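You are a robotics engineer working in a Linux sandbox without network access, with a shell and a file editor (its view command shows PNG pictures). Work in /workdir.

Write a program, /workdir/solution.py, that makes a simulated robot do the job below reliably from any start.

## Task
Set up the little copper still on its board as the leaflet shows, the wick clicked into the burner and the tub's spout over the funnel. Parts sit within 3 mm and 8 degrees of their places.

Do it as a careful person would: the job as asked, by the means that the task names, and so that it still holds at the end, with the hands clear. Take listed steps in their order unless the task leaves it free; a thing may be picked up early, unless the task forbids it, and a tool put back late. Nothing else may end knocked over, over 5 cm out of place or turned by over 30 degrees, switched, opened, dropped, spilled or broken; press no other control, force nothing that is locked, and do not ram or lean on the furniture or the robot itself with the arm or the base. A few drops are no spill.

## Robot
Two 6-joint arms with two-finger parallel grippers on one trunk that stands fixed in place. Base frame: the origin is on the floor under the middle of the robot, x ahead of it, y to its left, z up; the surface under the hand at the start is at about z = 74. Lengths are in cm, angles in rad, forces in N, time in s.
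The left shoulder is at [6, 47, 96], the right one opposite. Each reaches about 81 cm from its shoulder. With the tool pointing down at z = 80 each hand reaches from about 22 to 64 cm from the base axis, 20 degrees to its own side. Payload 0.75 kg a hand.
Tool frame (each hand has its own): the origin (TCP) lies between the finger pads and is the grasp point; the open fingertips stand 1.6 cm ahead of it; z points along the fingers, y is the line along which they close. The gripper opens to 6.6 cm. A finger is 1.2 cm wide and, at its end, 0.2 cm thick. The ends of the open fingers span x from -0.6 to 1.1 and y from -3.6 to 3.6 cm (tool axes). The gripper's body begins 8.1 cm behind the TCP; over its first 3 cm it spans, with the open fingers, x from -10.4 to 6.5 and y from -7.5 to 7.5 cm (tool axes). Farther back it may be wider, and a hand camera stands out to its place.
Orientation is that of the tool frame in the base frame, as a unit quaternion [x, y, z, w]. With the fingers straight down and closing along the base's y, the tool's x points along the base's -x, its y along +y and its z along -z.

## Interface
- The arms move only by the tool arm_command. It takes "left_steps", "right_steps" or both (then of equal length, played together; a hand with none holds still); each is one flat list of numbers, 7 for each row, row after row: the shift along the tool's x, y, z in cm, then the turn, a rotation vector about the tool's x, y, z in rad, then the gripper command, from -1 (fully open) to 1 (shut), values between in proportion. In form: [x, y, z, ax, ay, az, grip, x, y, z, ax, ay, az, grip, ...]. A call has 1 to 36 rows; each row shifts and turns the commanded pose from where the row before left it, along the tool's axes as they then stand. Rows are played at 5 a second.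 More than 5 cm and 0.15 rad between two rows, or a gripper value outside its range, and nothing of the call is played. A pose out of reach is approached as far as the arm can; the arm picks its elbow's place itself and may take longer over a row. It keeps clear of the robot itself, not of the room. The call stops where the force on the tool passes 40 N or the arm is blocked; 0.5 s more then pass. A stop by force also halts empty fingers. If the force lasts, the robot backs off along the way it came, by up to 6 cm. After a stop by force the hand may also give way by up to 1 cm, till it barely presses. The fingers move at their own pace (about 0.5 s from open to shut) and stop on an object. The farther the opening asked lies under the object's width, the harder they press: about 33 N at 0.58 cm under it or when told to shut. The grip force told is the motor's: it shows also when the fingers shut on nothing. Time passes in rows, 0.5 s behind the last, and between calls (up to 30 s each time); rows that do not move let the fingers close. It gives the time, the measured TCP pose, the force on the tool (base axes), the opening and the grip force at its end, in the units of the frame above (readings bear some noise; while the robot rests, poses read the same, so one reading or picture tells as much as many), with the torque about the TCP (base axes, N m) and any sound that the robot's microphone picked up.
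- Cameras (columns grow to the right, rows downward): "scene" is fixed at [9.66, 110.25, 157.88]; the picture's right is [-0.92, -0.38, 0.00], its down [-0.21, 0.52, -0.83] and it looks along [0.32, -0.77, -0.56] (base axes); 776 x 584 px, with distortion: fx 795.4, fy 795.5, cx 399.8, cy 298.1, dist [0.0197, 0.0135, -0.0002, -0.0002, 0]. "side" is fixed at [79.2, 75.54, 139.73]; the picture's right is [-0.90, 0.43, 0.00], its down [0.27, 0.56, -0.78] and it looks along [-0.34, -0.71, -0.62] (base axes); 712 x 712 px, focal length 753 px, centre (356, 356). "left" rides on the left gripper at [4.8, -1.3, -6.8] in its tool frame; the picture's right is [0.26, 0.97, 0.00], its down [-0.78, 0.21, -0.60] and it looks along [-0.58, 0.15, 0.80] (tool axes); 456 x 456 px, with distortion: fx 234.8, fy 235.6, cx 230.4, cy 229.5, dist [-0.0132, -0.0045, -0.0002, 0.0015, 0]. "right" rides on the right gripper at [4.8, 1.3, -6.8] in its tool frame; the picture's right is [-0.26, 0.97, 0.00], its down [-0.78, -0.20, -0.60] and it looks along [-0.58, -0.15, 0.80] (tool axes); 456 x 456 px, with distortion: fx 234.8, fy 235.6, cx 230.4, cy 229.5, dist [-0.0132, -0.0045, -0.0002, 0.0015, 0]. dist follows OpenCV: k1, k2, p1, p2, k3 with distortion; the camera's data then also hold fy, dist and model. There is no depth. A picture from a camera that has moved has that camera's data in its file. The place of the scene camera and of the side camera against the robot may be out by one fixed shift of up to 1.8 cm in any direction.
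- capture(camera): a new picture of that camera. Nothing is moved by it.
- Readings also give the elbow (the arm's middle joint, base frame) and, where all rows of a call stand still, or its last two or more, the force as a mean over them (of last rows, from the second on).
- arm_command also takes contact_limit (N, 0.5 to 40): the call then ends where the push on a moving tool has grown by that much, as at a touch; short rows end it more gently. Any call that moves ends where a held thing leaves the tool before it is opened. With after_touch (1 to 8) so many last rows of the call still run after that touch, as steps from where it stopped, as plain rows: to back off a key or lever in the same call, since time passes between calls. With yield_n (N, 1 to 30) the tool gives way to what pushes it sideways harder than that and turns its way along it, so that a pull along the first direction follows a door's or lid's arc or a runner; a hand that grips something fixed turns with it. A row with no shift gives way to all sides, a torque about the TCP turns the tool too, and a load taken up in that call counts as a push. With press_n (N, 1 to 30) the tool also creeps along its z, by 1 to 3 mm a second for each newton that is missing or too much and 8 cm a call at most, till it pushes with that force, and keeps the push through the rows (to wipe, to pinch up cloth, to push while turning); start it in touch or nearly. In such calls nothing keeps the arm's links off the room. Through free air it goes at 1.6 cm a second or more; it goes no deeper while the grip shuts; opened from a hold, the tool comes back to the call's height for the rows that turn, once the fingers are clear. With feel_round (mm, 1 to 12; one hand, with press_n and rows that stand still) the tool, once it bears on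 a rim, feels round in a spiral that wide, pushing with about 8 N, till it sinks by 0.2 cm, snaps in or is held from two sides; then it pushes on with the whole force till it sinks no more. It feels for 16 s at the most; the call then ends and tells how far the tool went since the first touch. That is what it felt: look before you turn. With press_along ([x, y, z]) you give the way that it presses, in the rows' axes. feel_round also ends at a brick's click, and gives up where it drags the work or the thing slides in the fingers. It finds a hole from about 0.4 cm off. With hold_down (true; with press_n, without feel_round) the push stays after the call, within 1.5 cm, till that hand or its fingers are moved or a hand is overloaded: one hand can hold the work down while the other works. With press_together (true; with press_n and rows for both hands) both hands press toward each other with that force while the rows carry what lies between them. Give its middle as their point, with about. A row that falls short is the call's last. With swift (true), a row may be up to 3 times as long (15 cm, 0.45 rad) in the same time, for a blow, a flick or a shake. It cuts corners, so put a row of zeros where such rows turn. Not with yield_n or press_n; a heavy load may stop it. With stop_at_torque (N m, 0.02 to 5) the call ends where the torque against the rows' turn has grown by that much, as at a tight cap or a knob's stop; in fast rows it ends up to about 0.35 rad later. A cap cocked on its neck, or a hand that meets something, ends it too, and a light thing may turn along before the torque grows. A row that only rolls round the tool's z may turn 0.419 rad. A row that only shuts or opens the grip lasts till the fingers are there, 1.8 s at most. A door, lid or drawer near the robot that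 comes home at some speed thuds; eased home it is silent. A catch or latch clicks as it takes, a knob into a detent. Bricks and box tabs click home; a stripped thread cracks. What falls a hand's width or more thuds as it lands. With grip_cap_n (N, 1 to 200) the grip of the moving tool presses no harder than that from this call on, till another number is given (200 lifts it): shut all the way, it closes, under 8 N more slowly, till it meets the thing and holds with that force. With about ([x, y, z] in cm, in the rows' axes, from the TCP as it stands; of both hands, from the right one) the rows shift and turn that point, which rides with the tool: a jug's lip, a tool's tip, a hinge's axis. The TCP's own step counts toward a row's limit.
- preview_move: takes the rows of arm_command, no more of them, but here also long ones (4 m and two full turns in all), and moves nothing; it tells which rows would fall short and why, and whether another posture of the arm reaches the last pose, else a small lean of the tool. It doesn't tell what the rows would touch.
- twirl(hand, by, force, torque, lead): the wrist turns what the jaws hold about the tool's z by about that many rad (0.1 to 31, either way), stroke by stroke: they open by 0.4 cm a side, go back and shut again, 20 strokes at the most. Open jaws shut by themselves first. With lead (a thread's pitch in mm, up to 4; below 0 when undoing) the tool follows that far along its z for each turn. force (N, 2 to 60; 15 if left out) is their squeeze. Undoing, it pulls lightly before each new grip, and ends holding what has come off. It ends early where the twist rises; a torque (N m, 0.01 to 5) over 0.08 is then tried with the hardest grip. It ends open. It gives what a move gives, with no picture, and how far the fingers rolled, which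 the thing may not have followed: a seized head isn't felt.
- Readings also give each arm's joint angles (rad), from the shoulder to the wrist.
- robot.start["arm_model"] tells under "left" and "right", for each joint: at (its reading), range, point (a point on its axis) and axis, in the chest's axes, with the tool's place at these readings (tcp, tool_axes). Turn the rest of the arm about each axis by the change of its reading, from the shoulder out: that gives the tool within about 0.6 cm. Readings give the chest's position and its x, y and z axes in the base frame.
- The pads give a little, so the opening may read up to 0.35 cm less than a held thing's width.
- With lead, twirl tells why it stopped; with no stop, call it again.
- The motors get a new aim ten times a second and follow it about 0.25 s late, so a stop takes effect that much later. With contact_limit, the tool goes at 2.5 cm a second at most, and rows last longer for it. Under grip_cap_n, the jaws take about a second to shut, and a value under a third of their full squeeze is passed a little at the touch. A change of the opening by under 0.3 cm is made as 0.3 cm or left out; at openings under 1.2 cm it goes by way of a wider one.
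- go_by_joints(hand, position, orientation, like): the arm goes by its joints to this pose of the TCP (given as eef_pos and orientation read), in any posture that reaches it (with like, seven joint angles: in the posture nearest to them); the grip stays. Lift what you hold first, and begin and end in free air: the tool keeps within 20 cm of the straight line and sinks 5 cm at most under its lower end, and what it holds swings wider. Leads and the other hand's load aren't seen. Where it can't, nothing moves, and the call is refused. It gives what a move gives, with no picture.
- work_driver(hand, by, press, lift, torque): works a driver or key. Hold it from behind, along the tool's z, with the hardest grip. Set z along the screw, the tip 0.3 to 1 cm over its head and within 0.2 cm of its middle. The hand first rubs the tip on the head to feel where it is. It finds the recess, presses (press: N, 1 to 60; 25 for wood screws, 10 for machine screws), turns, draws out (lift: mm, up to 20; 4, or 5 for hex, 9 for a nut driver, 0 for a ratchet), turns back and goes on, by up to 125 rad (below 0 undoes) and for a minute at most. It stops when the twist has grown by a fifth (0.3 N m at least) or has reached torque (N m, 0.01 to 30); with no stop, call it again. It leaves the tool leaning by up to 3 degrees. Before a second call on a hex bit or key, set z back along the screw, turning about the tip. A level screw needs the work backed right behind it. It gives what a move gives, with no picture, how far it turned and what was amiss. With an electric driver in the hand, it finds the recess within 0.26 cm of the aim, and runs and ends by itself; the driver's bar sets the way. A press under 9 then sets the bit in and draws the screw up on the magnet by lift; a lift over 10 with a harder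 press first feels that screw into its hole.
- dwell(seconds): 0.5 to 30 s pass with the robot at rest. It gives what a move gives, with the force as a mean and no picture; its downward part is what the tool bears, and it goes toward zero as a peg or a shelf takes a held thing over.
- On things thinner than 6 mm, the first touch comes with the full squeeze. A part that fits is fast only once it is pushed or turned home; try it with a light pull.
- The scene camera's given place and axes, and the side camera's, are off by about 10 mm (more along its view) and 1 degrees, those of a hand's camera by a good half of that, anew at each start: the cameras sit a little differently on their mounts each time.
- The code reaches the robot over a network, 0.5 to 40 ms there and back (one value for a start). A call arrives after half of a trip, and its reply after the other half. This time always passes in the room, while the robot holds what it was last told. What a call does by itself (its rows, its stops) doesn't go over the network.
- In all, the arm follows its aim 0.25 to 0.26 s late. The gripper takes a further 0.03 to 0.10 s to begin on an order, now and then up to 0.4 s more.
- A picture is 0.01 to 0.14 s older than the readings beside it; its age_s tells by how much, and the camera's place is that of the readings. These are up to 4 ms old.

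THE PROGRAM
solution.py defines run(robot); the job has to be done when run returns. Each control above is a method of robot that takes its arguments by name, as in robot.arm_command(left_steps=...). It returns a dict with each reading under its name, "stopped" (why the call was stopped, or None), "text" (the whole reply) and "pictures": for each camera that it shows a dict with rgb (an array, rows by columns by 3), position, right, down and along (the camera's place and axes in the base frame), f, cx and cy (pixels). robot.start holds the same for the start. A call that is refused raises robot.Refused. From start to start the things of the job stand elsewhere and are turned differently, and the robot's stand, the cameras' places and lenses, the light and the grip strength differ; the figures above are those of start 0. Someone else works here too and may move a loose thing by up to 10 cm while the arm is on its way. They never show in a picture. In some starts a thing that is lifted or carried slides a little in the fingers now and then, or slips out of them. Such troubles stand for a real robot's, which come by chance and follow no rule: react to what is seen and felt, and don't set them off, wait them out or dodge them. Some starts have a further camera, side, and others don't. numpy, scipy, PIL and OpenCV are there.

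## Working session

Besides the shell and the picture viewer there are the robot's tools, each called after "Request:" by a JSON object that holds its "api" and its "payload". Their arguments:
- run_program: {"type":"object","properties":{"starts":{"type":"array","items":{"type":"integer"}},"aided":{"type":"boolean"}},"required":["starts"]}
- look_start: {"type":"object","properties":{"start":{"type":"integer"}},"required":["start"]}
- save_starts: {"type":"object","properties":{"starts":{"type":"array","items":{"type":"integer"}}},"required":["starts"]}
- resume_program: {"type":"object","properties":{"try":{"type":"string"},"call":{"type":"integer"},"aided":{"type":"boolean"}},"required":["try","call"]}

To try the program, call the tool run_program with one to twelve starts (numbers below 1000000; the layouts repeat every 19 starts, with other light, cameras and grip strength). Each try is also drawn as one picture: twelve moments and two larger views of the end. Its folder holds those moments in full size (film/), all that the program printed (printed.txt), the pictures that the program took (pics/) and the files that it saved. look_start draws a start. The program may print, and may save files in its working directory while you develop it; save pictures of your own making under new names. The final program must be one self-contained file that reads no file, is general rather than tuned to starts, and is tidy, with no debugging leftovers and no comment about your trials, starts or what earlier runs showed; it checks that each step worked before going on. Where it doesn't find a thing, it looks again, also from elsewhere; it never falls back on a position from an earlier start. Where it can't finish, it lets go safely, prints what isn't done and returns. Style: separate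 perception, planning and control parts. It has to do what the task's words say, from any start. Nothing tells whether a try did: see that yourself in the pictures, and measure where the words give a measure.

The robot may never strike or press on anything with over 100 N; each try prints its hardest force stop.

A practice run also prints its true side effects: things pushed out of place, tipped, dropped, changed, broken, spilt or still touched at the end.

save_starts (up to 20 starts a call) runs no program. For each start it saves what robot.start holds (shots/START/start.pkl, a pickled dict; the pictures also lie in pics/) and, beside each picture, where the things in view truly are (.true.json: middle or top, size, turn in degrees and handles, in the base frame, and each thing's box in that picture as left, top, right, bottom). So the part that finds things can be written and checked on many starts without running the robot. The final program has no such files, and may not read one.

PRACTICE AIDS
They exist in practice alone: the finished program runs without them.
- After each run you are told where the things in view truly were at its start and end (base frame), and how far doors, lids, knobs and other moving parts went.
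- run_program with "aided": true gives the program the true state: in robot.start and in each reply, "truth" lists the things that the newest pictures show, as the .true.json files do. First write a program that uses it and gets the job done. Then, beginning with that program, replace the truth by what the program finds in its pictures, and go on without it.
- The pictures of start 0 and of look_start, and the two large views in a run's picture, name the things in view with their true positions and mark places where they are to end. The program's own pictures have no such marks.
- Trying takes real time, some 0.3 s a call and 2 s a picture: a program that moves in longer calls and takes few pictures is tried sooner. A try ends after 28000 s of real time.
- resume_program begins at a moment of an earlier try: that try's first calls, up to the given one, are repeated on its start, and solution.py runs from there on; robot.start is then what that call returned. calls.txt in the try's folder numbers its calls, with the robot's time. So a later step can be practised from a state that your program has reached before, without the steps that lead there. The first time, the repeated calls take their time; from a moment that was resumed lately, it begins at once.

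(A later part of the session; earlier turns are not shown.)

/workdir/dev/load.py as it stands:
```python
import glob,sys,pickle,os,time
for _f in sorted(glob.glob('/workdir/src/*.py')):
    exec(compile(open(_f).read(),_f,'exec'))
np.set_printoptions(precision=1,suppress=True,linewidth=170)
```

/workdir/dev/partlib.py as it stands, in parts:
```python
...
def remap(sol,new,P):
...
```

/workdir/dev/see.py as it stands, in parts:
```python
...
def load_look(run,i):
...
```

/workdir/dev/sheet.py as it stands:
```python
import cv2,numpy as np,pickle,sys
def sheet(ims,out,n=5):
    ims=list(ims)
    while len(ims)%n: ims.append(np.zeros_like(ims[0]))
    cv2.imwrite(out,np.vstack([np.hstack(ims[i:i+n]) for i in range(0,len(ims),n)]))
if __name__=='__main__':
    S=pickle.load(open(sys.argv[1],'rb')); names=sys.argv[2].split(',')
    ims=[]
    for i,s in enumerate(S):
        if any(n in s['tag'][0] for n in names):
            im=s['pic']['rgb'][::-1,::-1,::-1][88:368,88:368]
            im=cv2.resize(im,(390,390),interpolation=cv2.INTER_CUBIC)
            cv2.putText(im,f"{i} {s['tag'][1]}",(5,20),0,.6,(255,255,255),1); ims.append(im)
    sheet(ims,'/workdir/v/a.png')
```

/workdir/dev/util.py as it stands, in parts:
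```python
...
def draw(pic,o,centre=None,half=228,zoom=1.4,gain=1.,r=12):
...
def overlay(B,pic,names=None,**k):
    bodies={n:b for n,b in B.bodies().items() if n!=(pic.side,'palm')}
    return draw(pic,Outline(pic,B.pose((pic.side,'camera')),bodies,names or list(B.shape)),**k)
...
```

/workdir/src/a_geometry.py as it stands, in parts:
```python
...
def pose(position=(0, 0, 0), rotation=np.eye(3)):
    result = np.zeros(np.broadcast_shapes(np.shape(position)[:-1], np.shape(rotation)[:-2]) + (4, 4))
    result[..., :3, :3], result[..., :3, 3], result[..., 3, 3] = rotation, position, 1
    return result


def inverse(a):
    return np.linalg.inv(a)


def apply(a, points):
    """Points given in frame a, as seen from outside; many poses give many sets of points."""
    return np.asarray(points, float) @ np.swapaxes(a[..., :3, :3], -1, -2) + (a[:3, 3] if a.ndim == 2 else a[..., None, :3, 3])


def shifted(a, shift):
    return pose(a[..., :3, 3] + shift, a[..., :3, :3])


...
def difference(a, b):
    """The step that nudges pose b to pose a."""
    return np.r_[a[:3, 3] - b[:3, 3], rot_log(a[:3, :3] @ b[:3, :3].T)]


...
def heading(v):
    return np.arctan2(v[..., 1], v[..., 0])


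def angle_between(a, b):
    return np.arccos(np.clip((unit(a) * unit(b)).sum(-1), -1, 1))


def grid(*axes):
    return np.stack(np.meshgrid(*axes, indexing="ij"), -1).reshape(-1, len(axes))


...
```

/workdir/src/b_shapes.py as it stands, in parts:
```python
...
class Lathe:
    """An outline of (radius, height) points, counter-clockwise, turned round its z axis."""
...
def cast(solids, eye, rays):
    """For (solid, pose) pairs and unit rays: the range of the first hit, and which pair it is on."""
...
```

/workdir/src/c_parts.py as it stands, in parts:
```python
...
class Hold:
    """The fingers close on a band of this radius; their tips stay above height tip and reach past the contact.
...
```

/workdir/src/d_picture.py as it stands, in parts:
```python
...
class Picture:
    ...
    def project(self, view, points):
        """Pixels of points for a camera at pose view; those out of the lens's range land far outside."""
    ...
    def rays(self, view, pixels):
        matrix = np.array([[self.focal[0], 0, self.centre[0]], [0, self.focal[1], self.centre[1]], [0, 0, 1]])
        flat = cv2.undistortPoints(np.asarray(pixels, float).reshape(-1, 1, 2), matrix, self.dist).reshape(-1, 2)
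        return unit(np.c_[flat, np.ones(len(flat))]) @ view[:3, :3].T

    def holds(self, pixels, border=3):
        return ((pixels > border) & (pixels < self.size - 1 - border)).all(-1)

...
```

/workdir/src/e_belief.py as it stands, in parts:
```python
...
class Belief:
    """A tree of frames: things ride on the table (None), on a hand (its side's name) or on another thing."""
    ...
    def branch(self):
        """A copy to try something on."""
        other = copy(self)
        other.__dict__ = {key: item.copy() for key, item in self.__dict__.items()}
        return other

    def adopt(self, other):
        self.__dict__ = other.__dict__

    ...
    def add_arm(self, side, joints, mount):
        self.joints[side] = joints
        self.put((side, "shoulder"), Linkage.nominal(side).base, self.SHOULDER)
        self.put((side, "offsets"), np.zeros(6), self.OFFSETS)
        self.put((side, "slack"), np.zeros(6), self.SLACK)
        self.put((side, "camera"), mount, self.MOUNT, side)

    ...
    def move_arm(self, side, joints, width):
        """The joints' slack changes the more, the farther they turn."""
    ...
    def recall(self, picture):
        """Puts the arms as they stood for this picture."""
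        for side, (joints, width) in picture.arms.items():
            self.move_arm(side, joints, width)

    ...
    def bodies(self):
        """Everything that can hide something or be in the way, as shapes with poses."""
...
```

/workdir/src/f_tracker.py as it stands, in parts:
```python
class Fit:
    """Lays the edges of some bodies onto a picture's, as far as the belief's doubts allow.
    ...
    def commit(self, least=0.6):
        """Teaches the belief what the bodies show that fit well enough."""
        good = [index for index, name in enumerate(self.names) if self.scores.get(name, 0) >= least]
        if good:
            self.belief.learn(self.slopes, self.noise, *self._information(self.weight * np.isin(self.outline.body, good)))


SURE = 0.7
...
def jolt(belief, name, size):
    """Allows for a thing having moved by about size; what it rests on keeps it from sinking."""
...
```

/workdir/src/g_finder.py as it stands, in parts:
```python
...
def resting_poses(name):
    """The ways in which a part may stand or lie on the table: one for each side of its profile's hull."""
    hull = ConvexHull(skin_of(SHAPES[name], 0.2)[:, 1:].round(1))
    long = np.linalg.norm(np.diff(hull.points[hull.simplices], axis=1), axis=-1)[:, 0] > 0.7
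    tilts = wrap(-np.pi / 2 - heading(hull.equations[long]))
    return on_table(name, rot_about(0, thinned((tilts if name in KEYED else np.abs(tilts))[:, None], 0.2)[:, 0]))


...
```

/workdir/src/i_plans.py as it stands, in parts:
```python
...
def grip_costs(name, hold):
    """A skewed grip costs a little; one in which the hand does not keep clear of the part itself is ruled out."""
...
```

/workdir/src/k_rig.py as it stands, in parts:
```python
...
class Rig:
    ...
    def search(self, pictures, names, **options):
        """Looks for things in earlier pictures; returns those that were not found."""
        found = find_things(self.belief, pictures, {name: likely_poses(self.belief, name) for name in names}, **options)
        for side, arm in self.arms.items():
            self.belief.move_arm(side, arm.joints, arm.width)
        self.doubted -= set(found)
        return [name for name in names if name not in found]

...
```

```bash
cd /workdir && cat >> src/f_tracker.py <<'E'


def calibrate(belief, pictures):
    """Learns from the fingers in a hand's pictures how its camera sits; returns how well they fit in the end."""
    camera, fingers = (pictures[0].side, "camera"), [(pictures[0].side, sign) for sign in FINGERS]

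    def attempt(shift):
        trial, marks = belief.branch(), []
        trial.value[camera] = shifted(belief.value[camera], shift)
        for picture in pictures:
            trial.recall(picture)
            fit = Fit(trial, picture, fingers)
            marks.append(min(fit.scores.get(finger, 0) for finger in fingers))
            if marks[-1] > SURE:
                fit.commit()
        return np.mean(marks), trial

    best = (0.0, belief)
    for shift in sorted(grid(*[(-0.8, 0, 0.8)] * 3), key=np.linalg.norm):
        best = max(best, attempt(shift), key=lambda pair: pair[0])
        if best[0] > 0.9:
            break
    again = attempt(best[1].value[camera][:3, 3] - belief.value[camera][:3, 3])
    mark, trial = again if again[0] > best[0] - 0.02 else best
    belief.adopt(trial)
    return mark
E
cat > dev/cal3.py <<'E'
exec(open('/workdir/dev/util.py').read())
np.set_printoptions(precision=2,suppress=True,linewidth=200)
ims=[]
for k in (127,8,11,112,137,122):
    M,J,out=pickle.load(open(f'/workdir/runs/036_start{k}/fingers.pkl','rb'))
    for h in SIDES:
        B=Belief()
        for s in SIDES: B.add_arm(s,J[s],M[s]); B.move_arm(s,J[s],6.6)
        pics=[]
        for side,j,w,d in out:
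            if side==h: p=Picture(h,d); p.arms={h:(j,w)}; pics.append(p)
        t=time.time(); m=calibrate(B,[pics[i] for i in (0,2,3,4)]); t=time.time()-t; sc=[]
        for p in pics:
            B.recall(p); sc.append('/'.join('%.0f'%(100*v) for v in Fit(B,p,[(h,1),(h,-1)]).scores.values()))
            if (k,h) in ((127,'right'),(11,'right'),(112,'left'),(8,'right')) and p in (pics[0],pics[2],pics[4]): ims.append(overlay(B,p,[(h,1),(h,-1)],zoom=.7,gain=2,r=12))
        print(k,h,'%.2f %.1fs'%(m,t),(B.value[h,'camera']-M[h])[:3,3],(difference(B.value[h,'camera'],M[h])[3:]/DEG).round(1),*sc)
sheet(ims,'/workdir/v/a.png',3)
E
python dev/cal3.py
```

```text
127 left 0.93 0.4s [-0.37 -0.45 -0.27] [-0.1  0.   0.7] 97/89 98/94 98/96 98/93 98/95 98/96
127 right 0.97 1.2s [-0.94 -0.6   1.07] [-0.3  0.1 -0.6] 98/96 98/93 97/97 98/98 97/97 97/98
8 left 0.97 0.4s [0.02 0.46 1.05] [ 0.5 -0.3  0.1] 99/98 100/97 99/98 99/96 99/96 98/94
8 right 0.97 1.1s [-0.8  -1.35  0.46] [ 0.  -0.3 -0.6] 97/97 97/91 98/98 99/98 99/96 99/98
11 left 0.96 0.4s [ 0.13  0.8  -0.51] [0.1 0.4 0.4] 99/98 97/99 95/99 97/98 96/98 98/98
11 right 0.97 1.1s [-1.53  0.31  1.09] [-0.4  0.  -0.4] 99/99 99/96 99/97 97/97 100/97 99/97
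112 left 0.97 1.2s [-1.12  0.33  0.99] [-0.5 -0.1  1. ] 99/98 99/97 99/97 99/97 99/98 99/95
112 right 0.97 0.4s [-0.23 -0.32 -0.02] [-0.3  0.4 -0.5] 98/96 98/91 97/97 97/98 97/98 95/98
137 left 0.94 4.8s [-1.64 -0.09  1.42] [ 0.  -0.2  0.5] 98/92 98/93 99/92 99/94 98/96 97/95
137 right 0.96 0.4s [-0.8  -0.27  0.55] [-0.3  0.1 -0.1] 98/97 98/96 98/92 98/98 96/99 98/99
122 left 0.98 0.8s [-0.91  0.58  0.64] [-0.5 -0.3  0.3] 99/98 99/97 100/100 98/99 99/99 99/98
122 right 0.95 0.4s [-0.6  -0.01  0.06] [-0.   0.2 -1.4] 95/95 99/97 97/96 97/92 97/99 96/99
```

View /workdir/v/a.png

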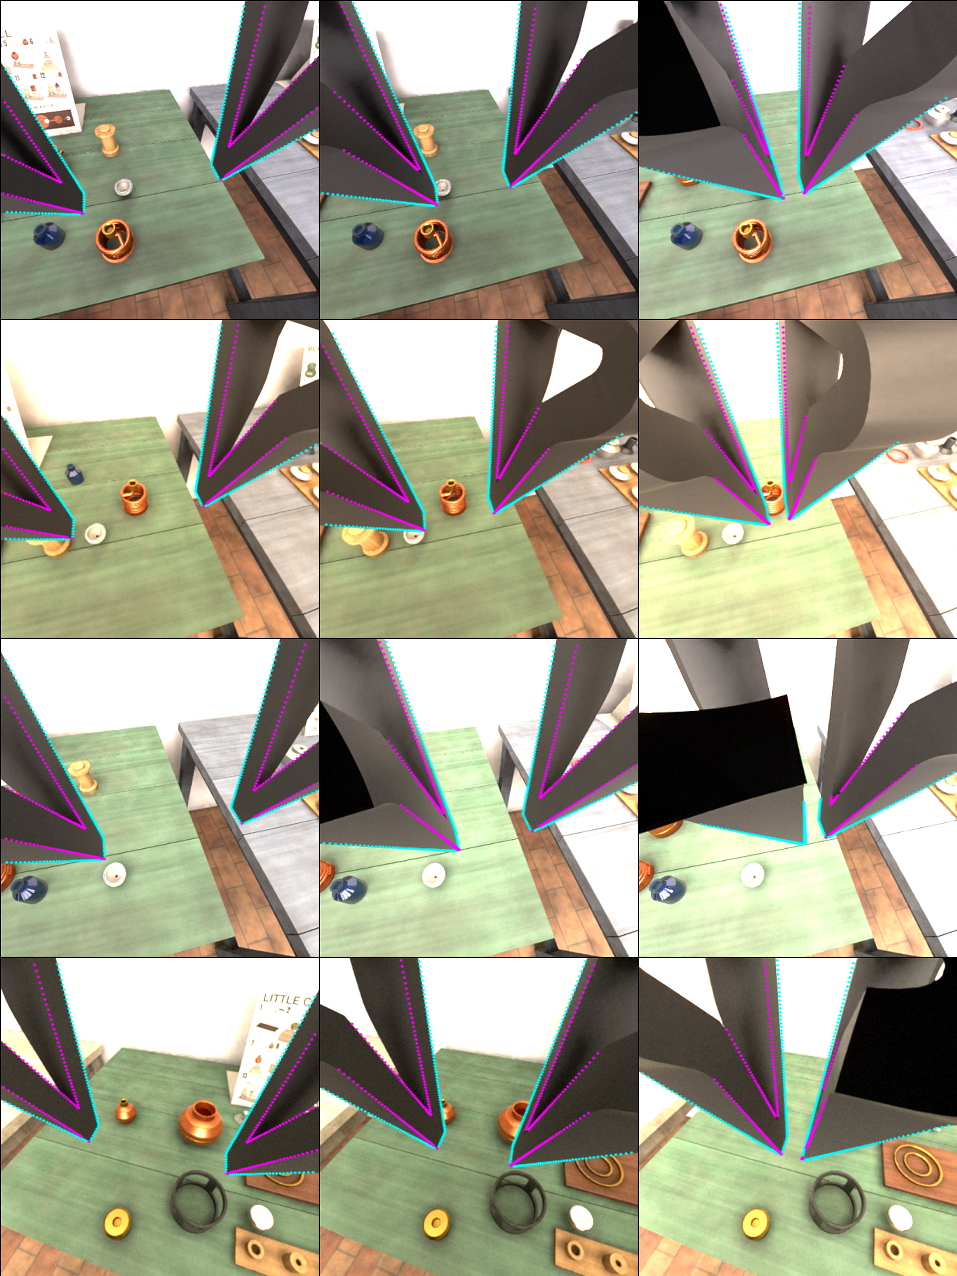

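```bash
cd /workdir && cat > /tmp/c4.py <<'E'
exec(open('/workdir/dev/see.py').read().split('if __name__')[0])
M,J,out=pickle.load(open(f'/workdir/runs/036_start137/fingers.pkl','rb')); h='left'
B=Belief()
for s in SIDES: B.add_arm(s,J[s],M[s]); B.move_arm(s,J[s],6.6)
pics=[]
for side,j,w,d in out:
    if side==h: p=Picture(h,d); p.arms={h:(j,w)}; pics.append(p)
calibrate(B,pics[:4]); ims=[]
for p in pics[3:]:
    B.recall(p); im=overlay(B,p,[(h,1),(h,-1)],zoom=430/456,gain=2,r=12)
    v=B.pose((h,'camera')); px=grid(np.arange(5,456,14.),np.arange(5,456,14.)); so=[(s,pl@s.place) for n,(sh,pl) in B.bodies().items() if n!=(h,'palm') for s in sh]
    hit=cast(so,v[:3,3],p.rays(v,px))[0]<20
    for q in px[hit]: cv2.circle(im,tuple(((456-q)*430/456).astype(int).tolist()),1,(0,0,255),-1)
    ims.append(im)
for run,i in (('032_start10',151),('032_start3',195),('032_start11',167)):
    B0,B,pics,w,T=load_look(run,i); p=pics[-1]; c=p.project(B.pose((p.side,'camera')),apply(B.pose('tub'),(0,0,4)))
    im=draw(p,None,c,110,430/220,1.3); ims.append(im)
sheet(ims,'/workdir/v/a.png',3)
E
python /tmp/c4.py; ls dev; head -50 dev/ba3.py
```

```text
__pycache__
all.sh
ba1.pkl
ba1.py
ba2.pkl
ba2.py
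ba3.pkl
ba3.py
base0.py
both.sh
build.sh
cal1.py
cal2.py
cal3.py
col.pkl
dr.py
ed.py
ev.py
fing.pkl
fing1.py
fing2.pkl
fing2.py
handbox.txt
handview.py
harness.py
ident.py
k1.py
kin.py
lab.pkl
layouts.pkl
lg.sh
lib.py
load.py
models0.py
montage.py
noise.py
partlib.py
parts.txt
parts_fit.txt
plot.py
s1.py
see.py
sheet.py
show2.py
t1.py
t2.py
t3.py
t4.py
t5.py
t6.py
t7.py
t8.py
tr1.py
tr2.py
tr3.py
util.py
w1.py
w2.py
w3.py
wt.py
# shape adjustment on logged looks, things held at their true poses
import os; os.environ['OMP_NUM_THREADS']='1'
_argv=list(__import__('sys').argv); __name__='x'
exec(open('/workdir/dev/see.py').read())
exec(open('/workdir/src/d_picture.py').read().replace("self.body, self.solid = table","self.points=points[keep]; self.body, self.solid = table"))
np.set_printoptions(precision=2,suppress=True,linewidth=200)
from multiprocessing import Pool
cv2.setNumThreads(1)
BASE={n:list(s) for n,s in SHAPES.items()}
P={}
for n,sh in BASE.items():
    for s in sh:
        if isinstance(s,Lathe) and np.allclose(s.place[:3,:3],np.eye(3)):
            for r,z in s.outline:
                if r>0: P.setdefault((n,'r',round(r,3)),len(P))
                P.setdefault((n,'z',round(z+s.place[2,3],3)),len(P))
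BL={'board':(15,6.5,0,1.4),'holder':(17.35,2.6,0,.7)}
for n in BL:
    c=BASE[n][0].corners; BL[n]=(c[:,0].max(),c[:,1].max(),c[:,2].min(),c[:,2].max())
    for a,v in zip('XYLH',BL[n]): P[n,a,v]=len(P)
def setshape(th):
    for n,v in BL.items():
        x,y,l,h=[w+th[P[n,a,w]] for a,w in zip('XYLH',v)]; SHAPES[n][0]=block((-x,-y,l),(x,y,h),BASE[n][0].paint)
    for n,sh in BASE.items():
        for i,s in enumerate(sh):
            if isinstance(s,Lathe) and np.allclose(s.place[:3,:3],np.eye(3)):
                o=[(r+(th[P[n,'r',round(r,3)]] if r>0 else 0),z+th[P[n,'z',round(z+s.place[2,3],3)]]) for r,z in s.outline]
                SHAPES[n][i]=Lathe(o,s.paint,s.place,s.rims,s.flanks)
def true_z(n,T):
    z=T[n][2,3]; nom=NOM.get(n)
    return nom if nom and abs(z-nom)<.1 else (74. if abs(z-74)<.06 else None)
NOM={}
for n,s in SEATS.items(): NOM[n]=NOM.get(s.base,74.)+s.place[2,3]
def setup(run,i):
    B0,B,p,w,T=load_look(run,i); cam=B.pose((p.side,'camera')); B.cov=B.cov*0.01
    names=[n for n in B.things() if n in T and n!='leaflet' and B.root(n) not in SIDES and np.linalg.norm(B.pose(n)[:3,3]-cam[:3,3])<36
           and np.linalg.norm(B.pose(n)[:3,3]-T[n][:3,3])<1.5 and n!='wick' and true_z(n,T) and p.holds(p.project(cam,apply(B.pose(n),(0,0,1))),-60)]
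    if w and w[0]=='wick' and WICK and B.root('wick') not in SIDES and 'wick' in T and angle_between(B.pose('wick')[:3,2],T['wick'][:3,2])<.3: return B,p,['wick'],True
    if not names: return None
    ref='board' if 'board' in names else min(names,key=lambda n:np.linalg.norm(B.pose(n)[:3,3]-cam[:3,3]))
    W=B.pose(ref)@inverse(T[ref]) if ref=='board' else pose(B.pose(ref)[:3,3]-T[ref][:3,3])
    c=T[ref][:3,3]; B.put('world',W@pose(c),(.15,.15,.15,.01,.01,.015))
    old={n:B.pose(n) for n in B.things()}
    for n in B.things():
        if B.root(n) not in SIDES: B.value[n],B.parent[n]=old[n],None
    for n in names:
        t=T[n].copy(); t[2,3]=true_z(n,T)
        B.add_thing(n,W@t,(.04,.04,.01,.001,.001,.008),'world')
    return B,p,names,False
def one(a):
```

View /workdir/v/a.png

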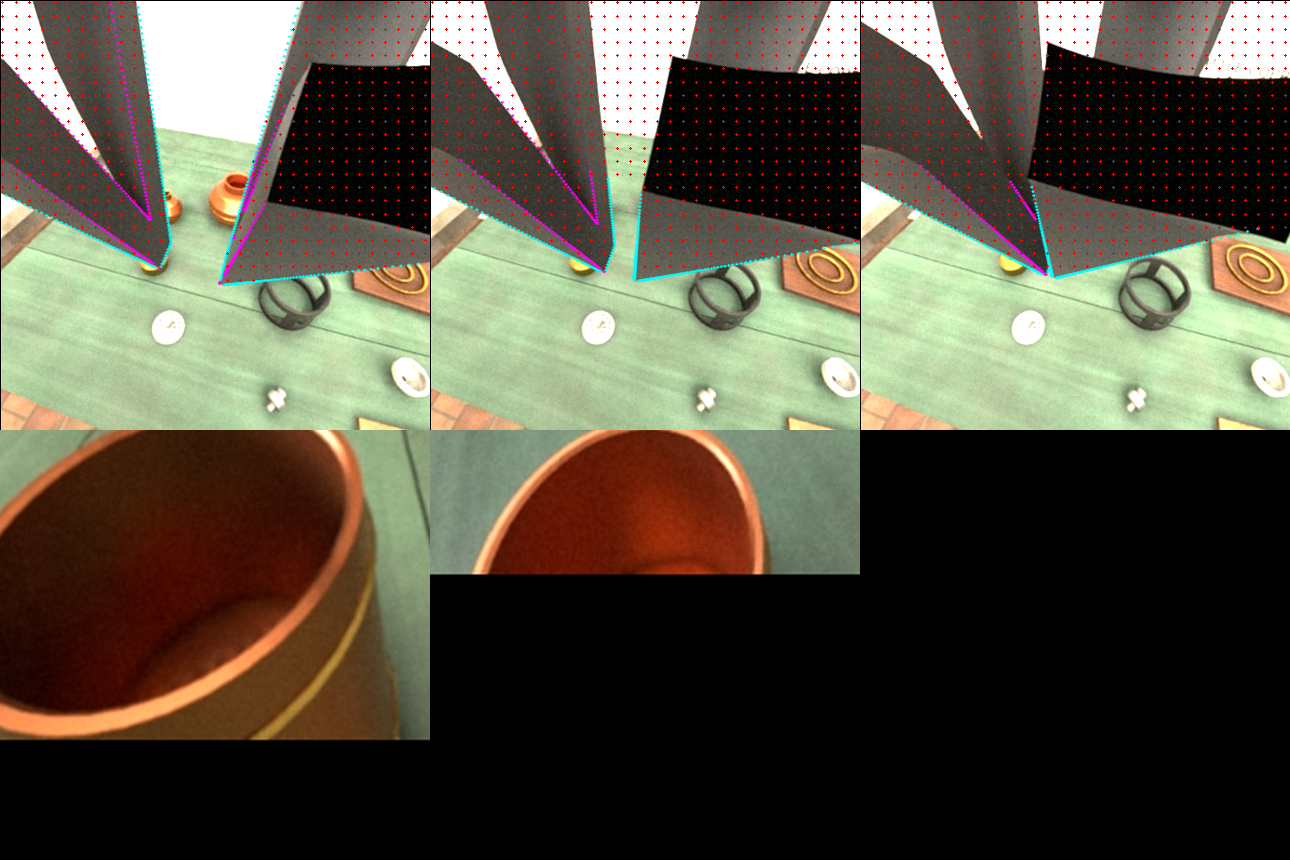

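```bash
cd /workdir && cat > /tmp/c5.py <<'E'
exec(open('/workdir/dev/see.py').read().split('if __name__')[0])
import re
for name,zs,rf in (('tub',np.arange(0,8,.04),lambda z:3.62+0*z),):
  ims=[]
  for run in ('032_start10','032_start3','031_start17','031_start7'):
    ids=[int(m.group(1)) for l in open(f'/workdir/runs/{run}/log.txt') if (m:=re.search(r'L(\d+) \w+ %s=9\d'%name,l))]
    prof=[]
    for i in ids:
        B0,B,pics,w,T=load_look(run,i)
        for p in pics:
            v=B.pose((p.side,'camera')); e=apply(inverse(B.pose(name)),v[:3,3])
            if np.hypot(*e[:2])<9 or e[2]>np.hypot(*e[:2])*1.2: continue
            for da in (-.4,-.2,0,.2,.4):
                a=heading(e)+da; pts=np.c_[rf(zs)*np.cos(a),rf(zs)*np.sin(a),zs]; px=p.project(v,apply(B.pose(name),pts))
                if not p.holds(px).all(): continue
                c=cv2.remap(p.rgb.astype(np.float32),px[None].astype(np.float32),None,cv2.INTER_LINEAR)[0]+10
                y=np.log(c[:,1]/c[:,0]); prof.append(y-np.median(y))
    if prof:
        m=np.median(prof,0); print(run,len(prof),[(round(z,2),round(float(v),2)) for z,v in zip(zs,m) if v>.08 and .3<z<7.5])
E
python /tmp/c5.py
```

```text
032_start10 40 [(np.float64(1.84), 0.12), (np.float64(1.88), 0.18), (np.float64(1.92), 0.24), (np.float64(1.96), 0.28), (np.float64(2.0), 0.3), (np.float64(2.04), 0.29), (np.float64(2.08), 0.27), (np.float64(2.12), 0.23), (np.float64(2.16), 0.17), (np.float64(2.2), 0.12), (np.float64(6.52), 0.12), (np.float64(6.56), 0.21), (np.float64(6.6), 0.28), (np.float64(6.64), 0.32), (np.float64(6.68), 0.33), (np.float64(6.72), 0.3), (np.float64(6.76), 0.24), (np.float64(6.8), 0.15)]
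032_start3 45 [(np.float64(1.84), 0.09), (np.float64(1.88), 0.15), (np.float64(1.92), 0.2), (np.float64(1.96), 0.24), (np.float64(2.0), 0.26), (np.float64(2.04), 0.28), (np.float64(2.08), 0.25), (np.float64(2.12), 0.21), (np.float64(2.16), 0.15), (np.float64(2.2), 0.09), (np.float64(6.52), 0.11), (np.float64(6.56), 0.19), (np.float64(6.6), 0.25), (np.float64(6.64), 0.28), (np.float64(6.68), 0.28), (np.float64(6.72), 0.26), (np.float64(6.76), 0.2), (np.float64(6.8), 0.13)]
031_start17 60 [(np.float64(1.8), 0.09), (np.float64(1.84), 0.15), (np.float64(1.88), 0.26), (np.float64(1.92), 0.34), (np.float64(1.96), 0.41), (np.float64(2.0), 0.45), (np.float64(2.04), 0.46), (np.float64(2.08), 0.45), (np.float64(2.12), 0.41), (np.float64(2.16), 0.34), (np.float64(2.2), 0.25), (np.float64(2.24), 0.16), (np.float64(2.28), 0.09), (np.float64(6.48), 0.09), (np.float64(6.52), 0.15), (np.float64(6.56), 0.24), (np.float64(6.6), 0.31), (np.float64(6.64), 0.34), (np.float64(6.68), 0.34), (np.float64(6.72), 0.29), (np.float64(6.76), 0.21), (np.float64(6.8), 0.13)]
031_start7 60 [(np.float64(1.92), 0.13), (np.float64(1.96), 0.22), (np.float64(2.0), 0.35), (np.float64(2.04), 0.39), (np.float64(2.08), 0.39), (np.float64(2.12), 0.35), (np.float64(2.16), 0.27), (np.float64(2.2), 0.15), (np.float64(6.56), 0.17), (np.float64(6.6), 0.27), (np.float64(6.64), 0.34), (np.float64(6.68), 0.36), (np.float64(6.72), 0.31), (np.float64(6.76), 0.24), (np.float64(6.8), 0.14)]
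```

```bash
cd /workdir && cat > /tmp/c6.py <<'E'
import os; os.environ['OMP_NUM_THREADS']='1'
exec(open('/workdir/dev/see.py').read().split('if __name__')[0])
import re
np.set_printoptions(precision=2,suppress=True,linewidth=200)
old=SHAPES['tub'][0]
def band(z): return [(3.57,z-.14),(3.66,z-.07),(3.66,z+.07),(3.57,z+.14)]
new=Lathe([(0,0),(3.57,0),(3.57,6.54),(3.64,6.54),(3.64,6.79),(3.57,6.79),(3.57,7.83),(3.35,7.83),(3.35,1.08),(0,1.08)],'copper')
new2=Lathe([(0,0),(3.57,0),(3.57,1.9),(3.64,1.9),(3.64,2.15),(3.57,2.15),(3.57,6.54),(3.64,6.54),(3.64,6.79),(3.57,6.79),(3.57,7.83),(3.35,7.83),(3.35,1.08),(0,1.08)],'copper')
for run in ('032_start10','032_start3','031_start17','031_start12'):
    ids=[int(m.group(1)) for l in open(f'/workdir/runs/{run}/log.txt') if (m:=re.search(r'L(\d+) \w+ tub=',l))]
    R=[]
    for i in ids[::2]:
        row=[]
        for sh in (old,new,new2):
            SHAPES['tub'][0]=sh
            B0,B,pics,w,T=load_look(run,i); B.cov=B0.cov*0; B.cov=B0.cov.copy(); jolt(B,'tub',.05); p=pics[-1]
            f=Fit(B,p,['tub']); row.append(f.scores.get('tub',np.nan))
        R.append(row)
    print(run); print((100*np.array(R)).T.round())
E
python /tmp/c6.py
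```

```text
032_start10
[[97. 88. 85. 83. 87. 91. 89. 84.]
 [97. 91. 86. 83. 88. 91. 89. 84.]
 [97. 91. 87. 84. 86. 90. 89. 83.]]
032_start3
[[82. 93. 94. 94. 94. 95. 95. nan]
 [83. 92. 92. 90. 91. 91. 92. nan]
 [83. 92. 92. 90. 92. 91. 91. nan]]
031_start17
[[88. 92. 91. 97. 97. 97. 96. 97. 97. 97. 96. 97. 97. 97. 96.]
 [88. 92. 91. 96. 97. 97. 96. 97. 97. 98. 97. 97. 97. 97. 96.]
 [88. 93. 91. 96. 97. 97. 97. 97. 97. 98. 97. 97. 97. 97. 97.]]
031_start12
[[98. 89. 83. 83. 85. 84. 84. 90. 92. 90. 78. 87. 88. 86. 89. 89. 87. 88. 89. 88. 86. 93. nan]
 [98. 90. 86. 83. 85. 84. 84. 90. 94. 87. 81. 86. 87. 86. 88. 88. 88. 86. 88. 88. 82. 90. nan]
 [98. 91. 85. 84. 84. 83. 84. 91. 95. 87. 84. 85. 86. 87. 87. 87. 87. 85. 86. 88. 80. 90. nan]]
```

```bash
cd /workdir && cat dev/ed.py; cat dev/t7.py; cat > /tmp/c7.py <<'E'
exec(open('/workdir/dev/util.py').read())
for tip,reach in ((6.5,.65),(6.4,1.0),(6.3,1.0),(6.2,1.0),(6.1,1.0)):
    c=grip_costs('tub',Hold(3.43,tip,reach,wall=.29)); print(tip,reach,{int(round(p/DEG)):int(np.isfinite(r).sum()) for p,r in zip(PITCHES,c) if np.isfinite(r).any()})
for n,h in HOLDS.items():
    c=grip_costs(n,h); print(n,[int(round(p/DEG)) for p,r in zip(PITCHES,c) if np.isfinite(r).any()],'rests',[int(angle_between(r[:3,2],UP)/DEG) for r in resting_poses(n)])
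E
python /tmp/c7.py
```

```text
def sub(p,*pairs):
    p='/workdir/'+p; s=open(p).read()
    for a,b in zip(pairs[::2],pairs[1::2]):
        assert a in s,(p,a)
        s=s.replace(a,b)
    open(p,'w').write(s)
def between(p,a,b,new):
    p='/workdir/'+p; s=open(p).read(); i=s.index(a); j=s.index(b,i) if b else len(s)
    open(p,'w').write(s[:i]+new+s[j:])
exec(open('/workdir/dev/util.py').read())
import json
def world(k):
    st=pickle.load(open(f'/workdir/shots/{k}/start.pkl','rb')); T=pickle.load(open('/workdir/dev/layouts.pkl','rb'))[k]
    B=Belief()
    for h in SIDES:
        q=Linkage.nominal(h).solve(pose((30,-38*Linkage.nominal(h).sign,103),tool_axes(0,.1)))
        B.add_arm(h,q,inverse(Linkage.nominal(h).tool(jr(st,h)))@Picture(h,st['pictures'][h]).told); B.move_arm(h,q,6.6)
    for n,p in T.items(): B.add_thing(n,p,np.zeros(6))
    return B,T
if __name__=='__main__':
  for k in map(int,sys.argv[2:]):
    B,T=world(k); t0=time.time(); line=''; todo=[n for n in SEATS]
    while len(todo)>13-int(sys.argv[1]) and todo:
        n=todo[0]
        try: m=plan_move(B,todo)
        except Trouble as e:
            line+=' %s XX'%n[:3]; B.add_thing(n,seat_pose(B,SEATS[n]),np.zeros(6)); todo.pop(0); continue
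        n=m.name; h=m.column.side; g=seat_pose(B,m.seat); B.joints[h]=m.column.postures(B)[-1]; B.hand_over(n,h)
        try: c=plan_drop(B,n,m.column.site.hold,m.seat)
        except Trouble: line+=' DROPFAIL'; c=m.column
        line+=' %s %s%d'%(n[:3],h[0],round(angle_between(-c.tool[:3,2],UP)/DEG))
        if m.seat is SEATS[n]:
            todo.pop(0); P=c.postures(B); B.joints[h]=P[0]; tg=g[:3,3]+m.seat.depth*UP; o=other_side(h)
            q=plan_view(B,o,tg,[n,m.seat.base],P,c.tool[:3,2]-c.tool[:3,0])
            if q is None: line+='(-)'
            else:
                d=tg-(B.linkage(o).tool(q)@B.value[o,'camera'])[:3,3]
                line+='(%d)'%(np.linalg.norm(d))
        else: line+='->%d,%d'%tuple(g[:2,3])+('/%d'%(heading(m.seat.place[:3,0])/DEG) if n=='pipe' else '')+('/s%d'%(np.arcsin((inverse(B.value[n]))[2,1])/DEG) if n=='wick' else '')
        B.add_thing(n,g,np.zeros(6))
    print(k,line,round(time.time()-t0),flush=True)
6.5 0.65 {0: 72, 10: 72, 20: 72, 28: 72, 36: 72, 44: 72, -10: 72, -20: 72}
6.4 1.0 {0: 72, 10: 72, 20: 72, 28: 72, 36: 72, 44: 72, -10: 72, -20: 72}
6.3 1.0 {0: 72, 10: 72, 20: 72, 28: 72, 36: 72, 44: 72, -10: 72, -20: 72}
6.2 1.0 {0: 72, 10: 72, 20: 72, 28: 72, 36: 72, 44: 72, -10: 72}
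6.1 1.0 {0: 72, 10: 72, 20: 72, 28: 72, 36: 72, -10: 72}
burner [0, 10, 20, 28, 36, 44, 52, 60, 75, 90, 105, 120, 140, 160, 0, -10, -20, -28, -36, -44, -52, -60, -75, -90, -105, -120, -140, -160] rests [0, 90, 179]
wick [0, 10, 20, 28, 36, 44, 52, 60, 75, 90, 105, 120, 140, 160, 0, -10, -20, -28, -36, -44, -52, -60, -75, -90, -105, -120, -140, -160] rests [90, 63, 0, 134]
trivet [0, 10, 20, 28, 36, 44, 52, 0, -10, -20, -28] rests [90, 0, 179]
boiler [0, 10, 20, 28, 36, 44, 52, 60, 75, 90, 0, -10, -20, -28, -36, -44, -52, -60, -75] rests [0, 90, 123, 33, 179, 68]
sieve [0, 10, 20, 28, 36, 44, 52, 60, 75, 90, 105, 0, -10, -20, -28, -36, -44, -52, -60, -75, -90, -105] rests [0, 117, 179]
helmet [0, 10, 20, 28, 36, 44, 52, 60, 75, 90, 105, 0, -10, -20, -28, -36, -44, -52, -60, -75, -90] rests [179, 56, 0, 90, 119]
flask [0, 10, 20, 28, 36, 44, 52, 60, 75, 90, 105, 120, 140, 160, 0, -10, -20, -28, -36, -44, -52, -60, -75, -90, -105, -120, -140, -160] rests [0, 179, 90, 116]
funnel [0, 10, 20, 28, 36, 44, 52, 60, 75, 90, 105, 120, 140, 160, 0, -10, -20, -28, -36, -44, -52, -60, -75, -90, -105, -120, -140, -160] rests [56, 90, 179, 0]
pillar [0, 10, 20, 28, 36, 44, 52, 60, 75, 90, 105, 120, 140, 160, 0, -10, -20, -28, -36, -44, -52, -60, -75, -90, -105, -120, -140, -160] rests [88, 0, 153, 179]
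tub [0, 10, 20, 28, 36, 44, 0, -10, -20] rests [90, 0, 90, 179]
coil [0, 10, 20, 28, 36, 44, 52, 60, 75, 90, 0, -10, -20, -28, -36, -44, -52, -60, -75, -90] rests [0, 93, 126, 179]
pipe [0, 10, 20, 28, 36, 44, 52, 60, 75, 90, 105, 120, 140, 160, 0, -10, -20, -28, -36, -44, -52, -60, -75, -90, -105, -120, -140, -160] rests [92, 92, 179, 71, 0, 68]
thermometer [0, 10, 20, 28, 36, 44, 52, 60, 75, 90, 105, 120, 140, 160, 0, -10, -20, -28, -36, -44, -52, -60, -75, -90, -105, -120, -140, -160] rests [56, 179, 90]
```

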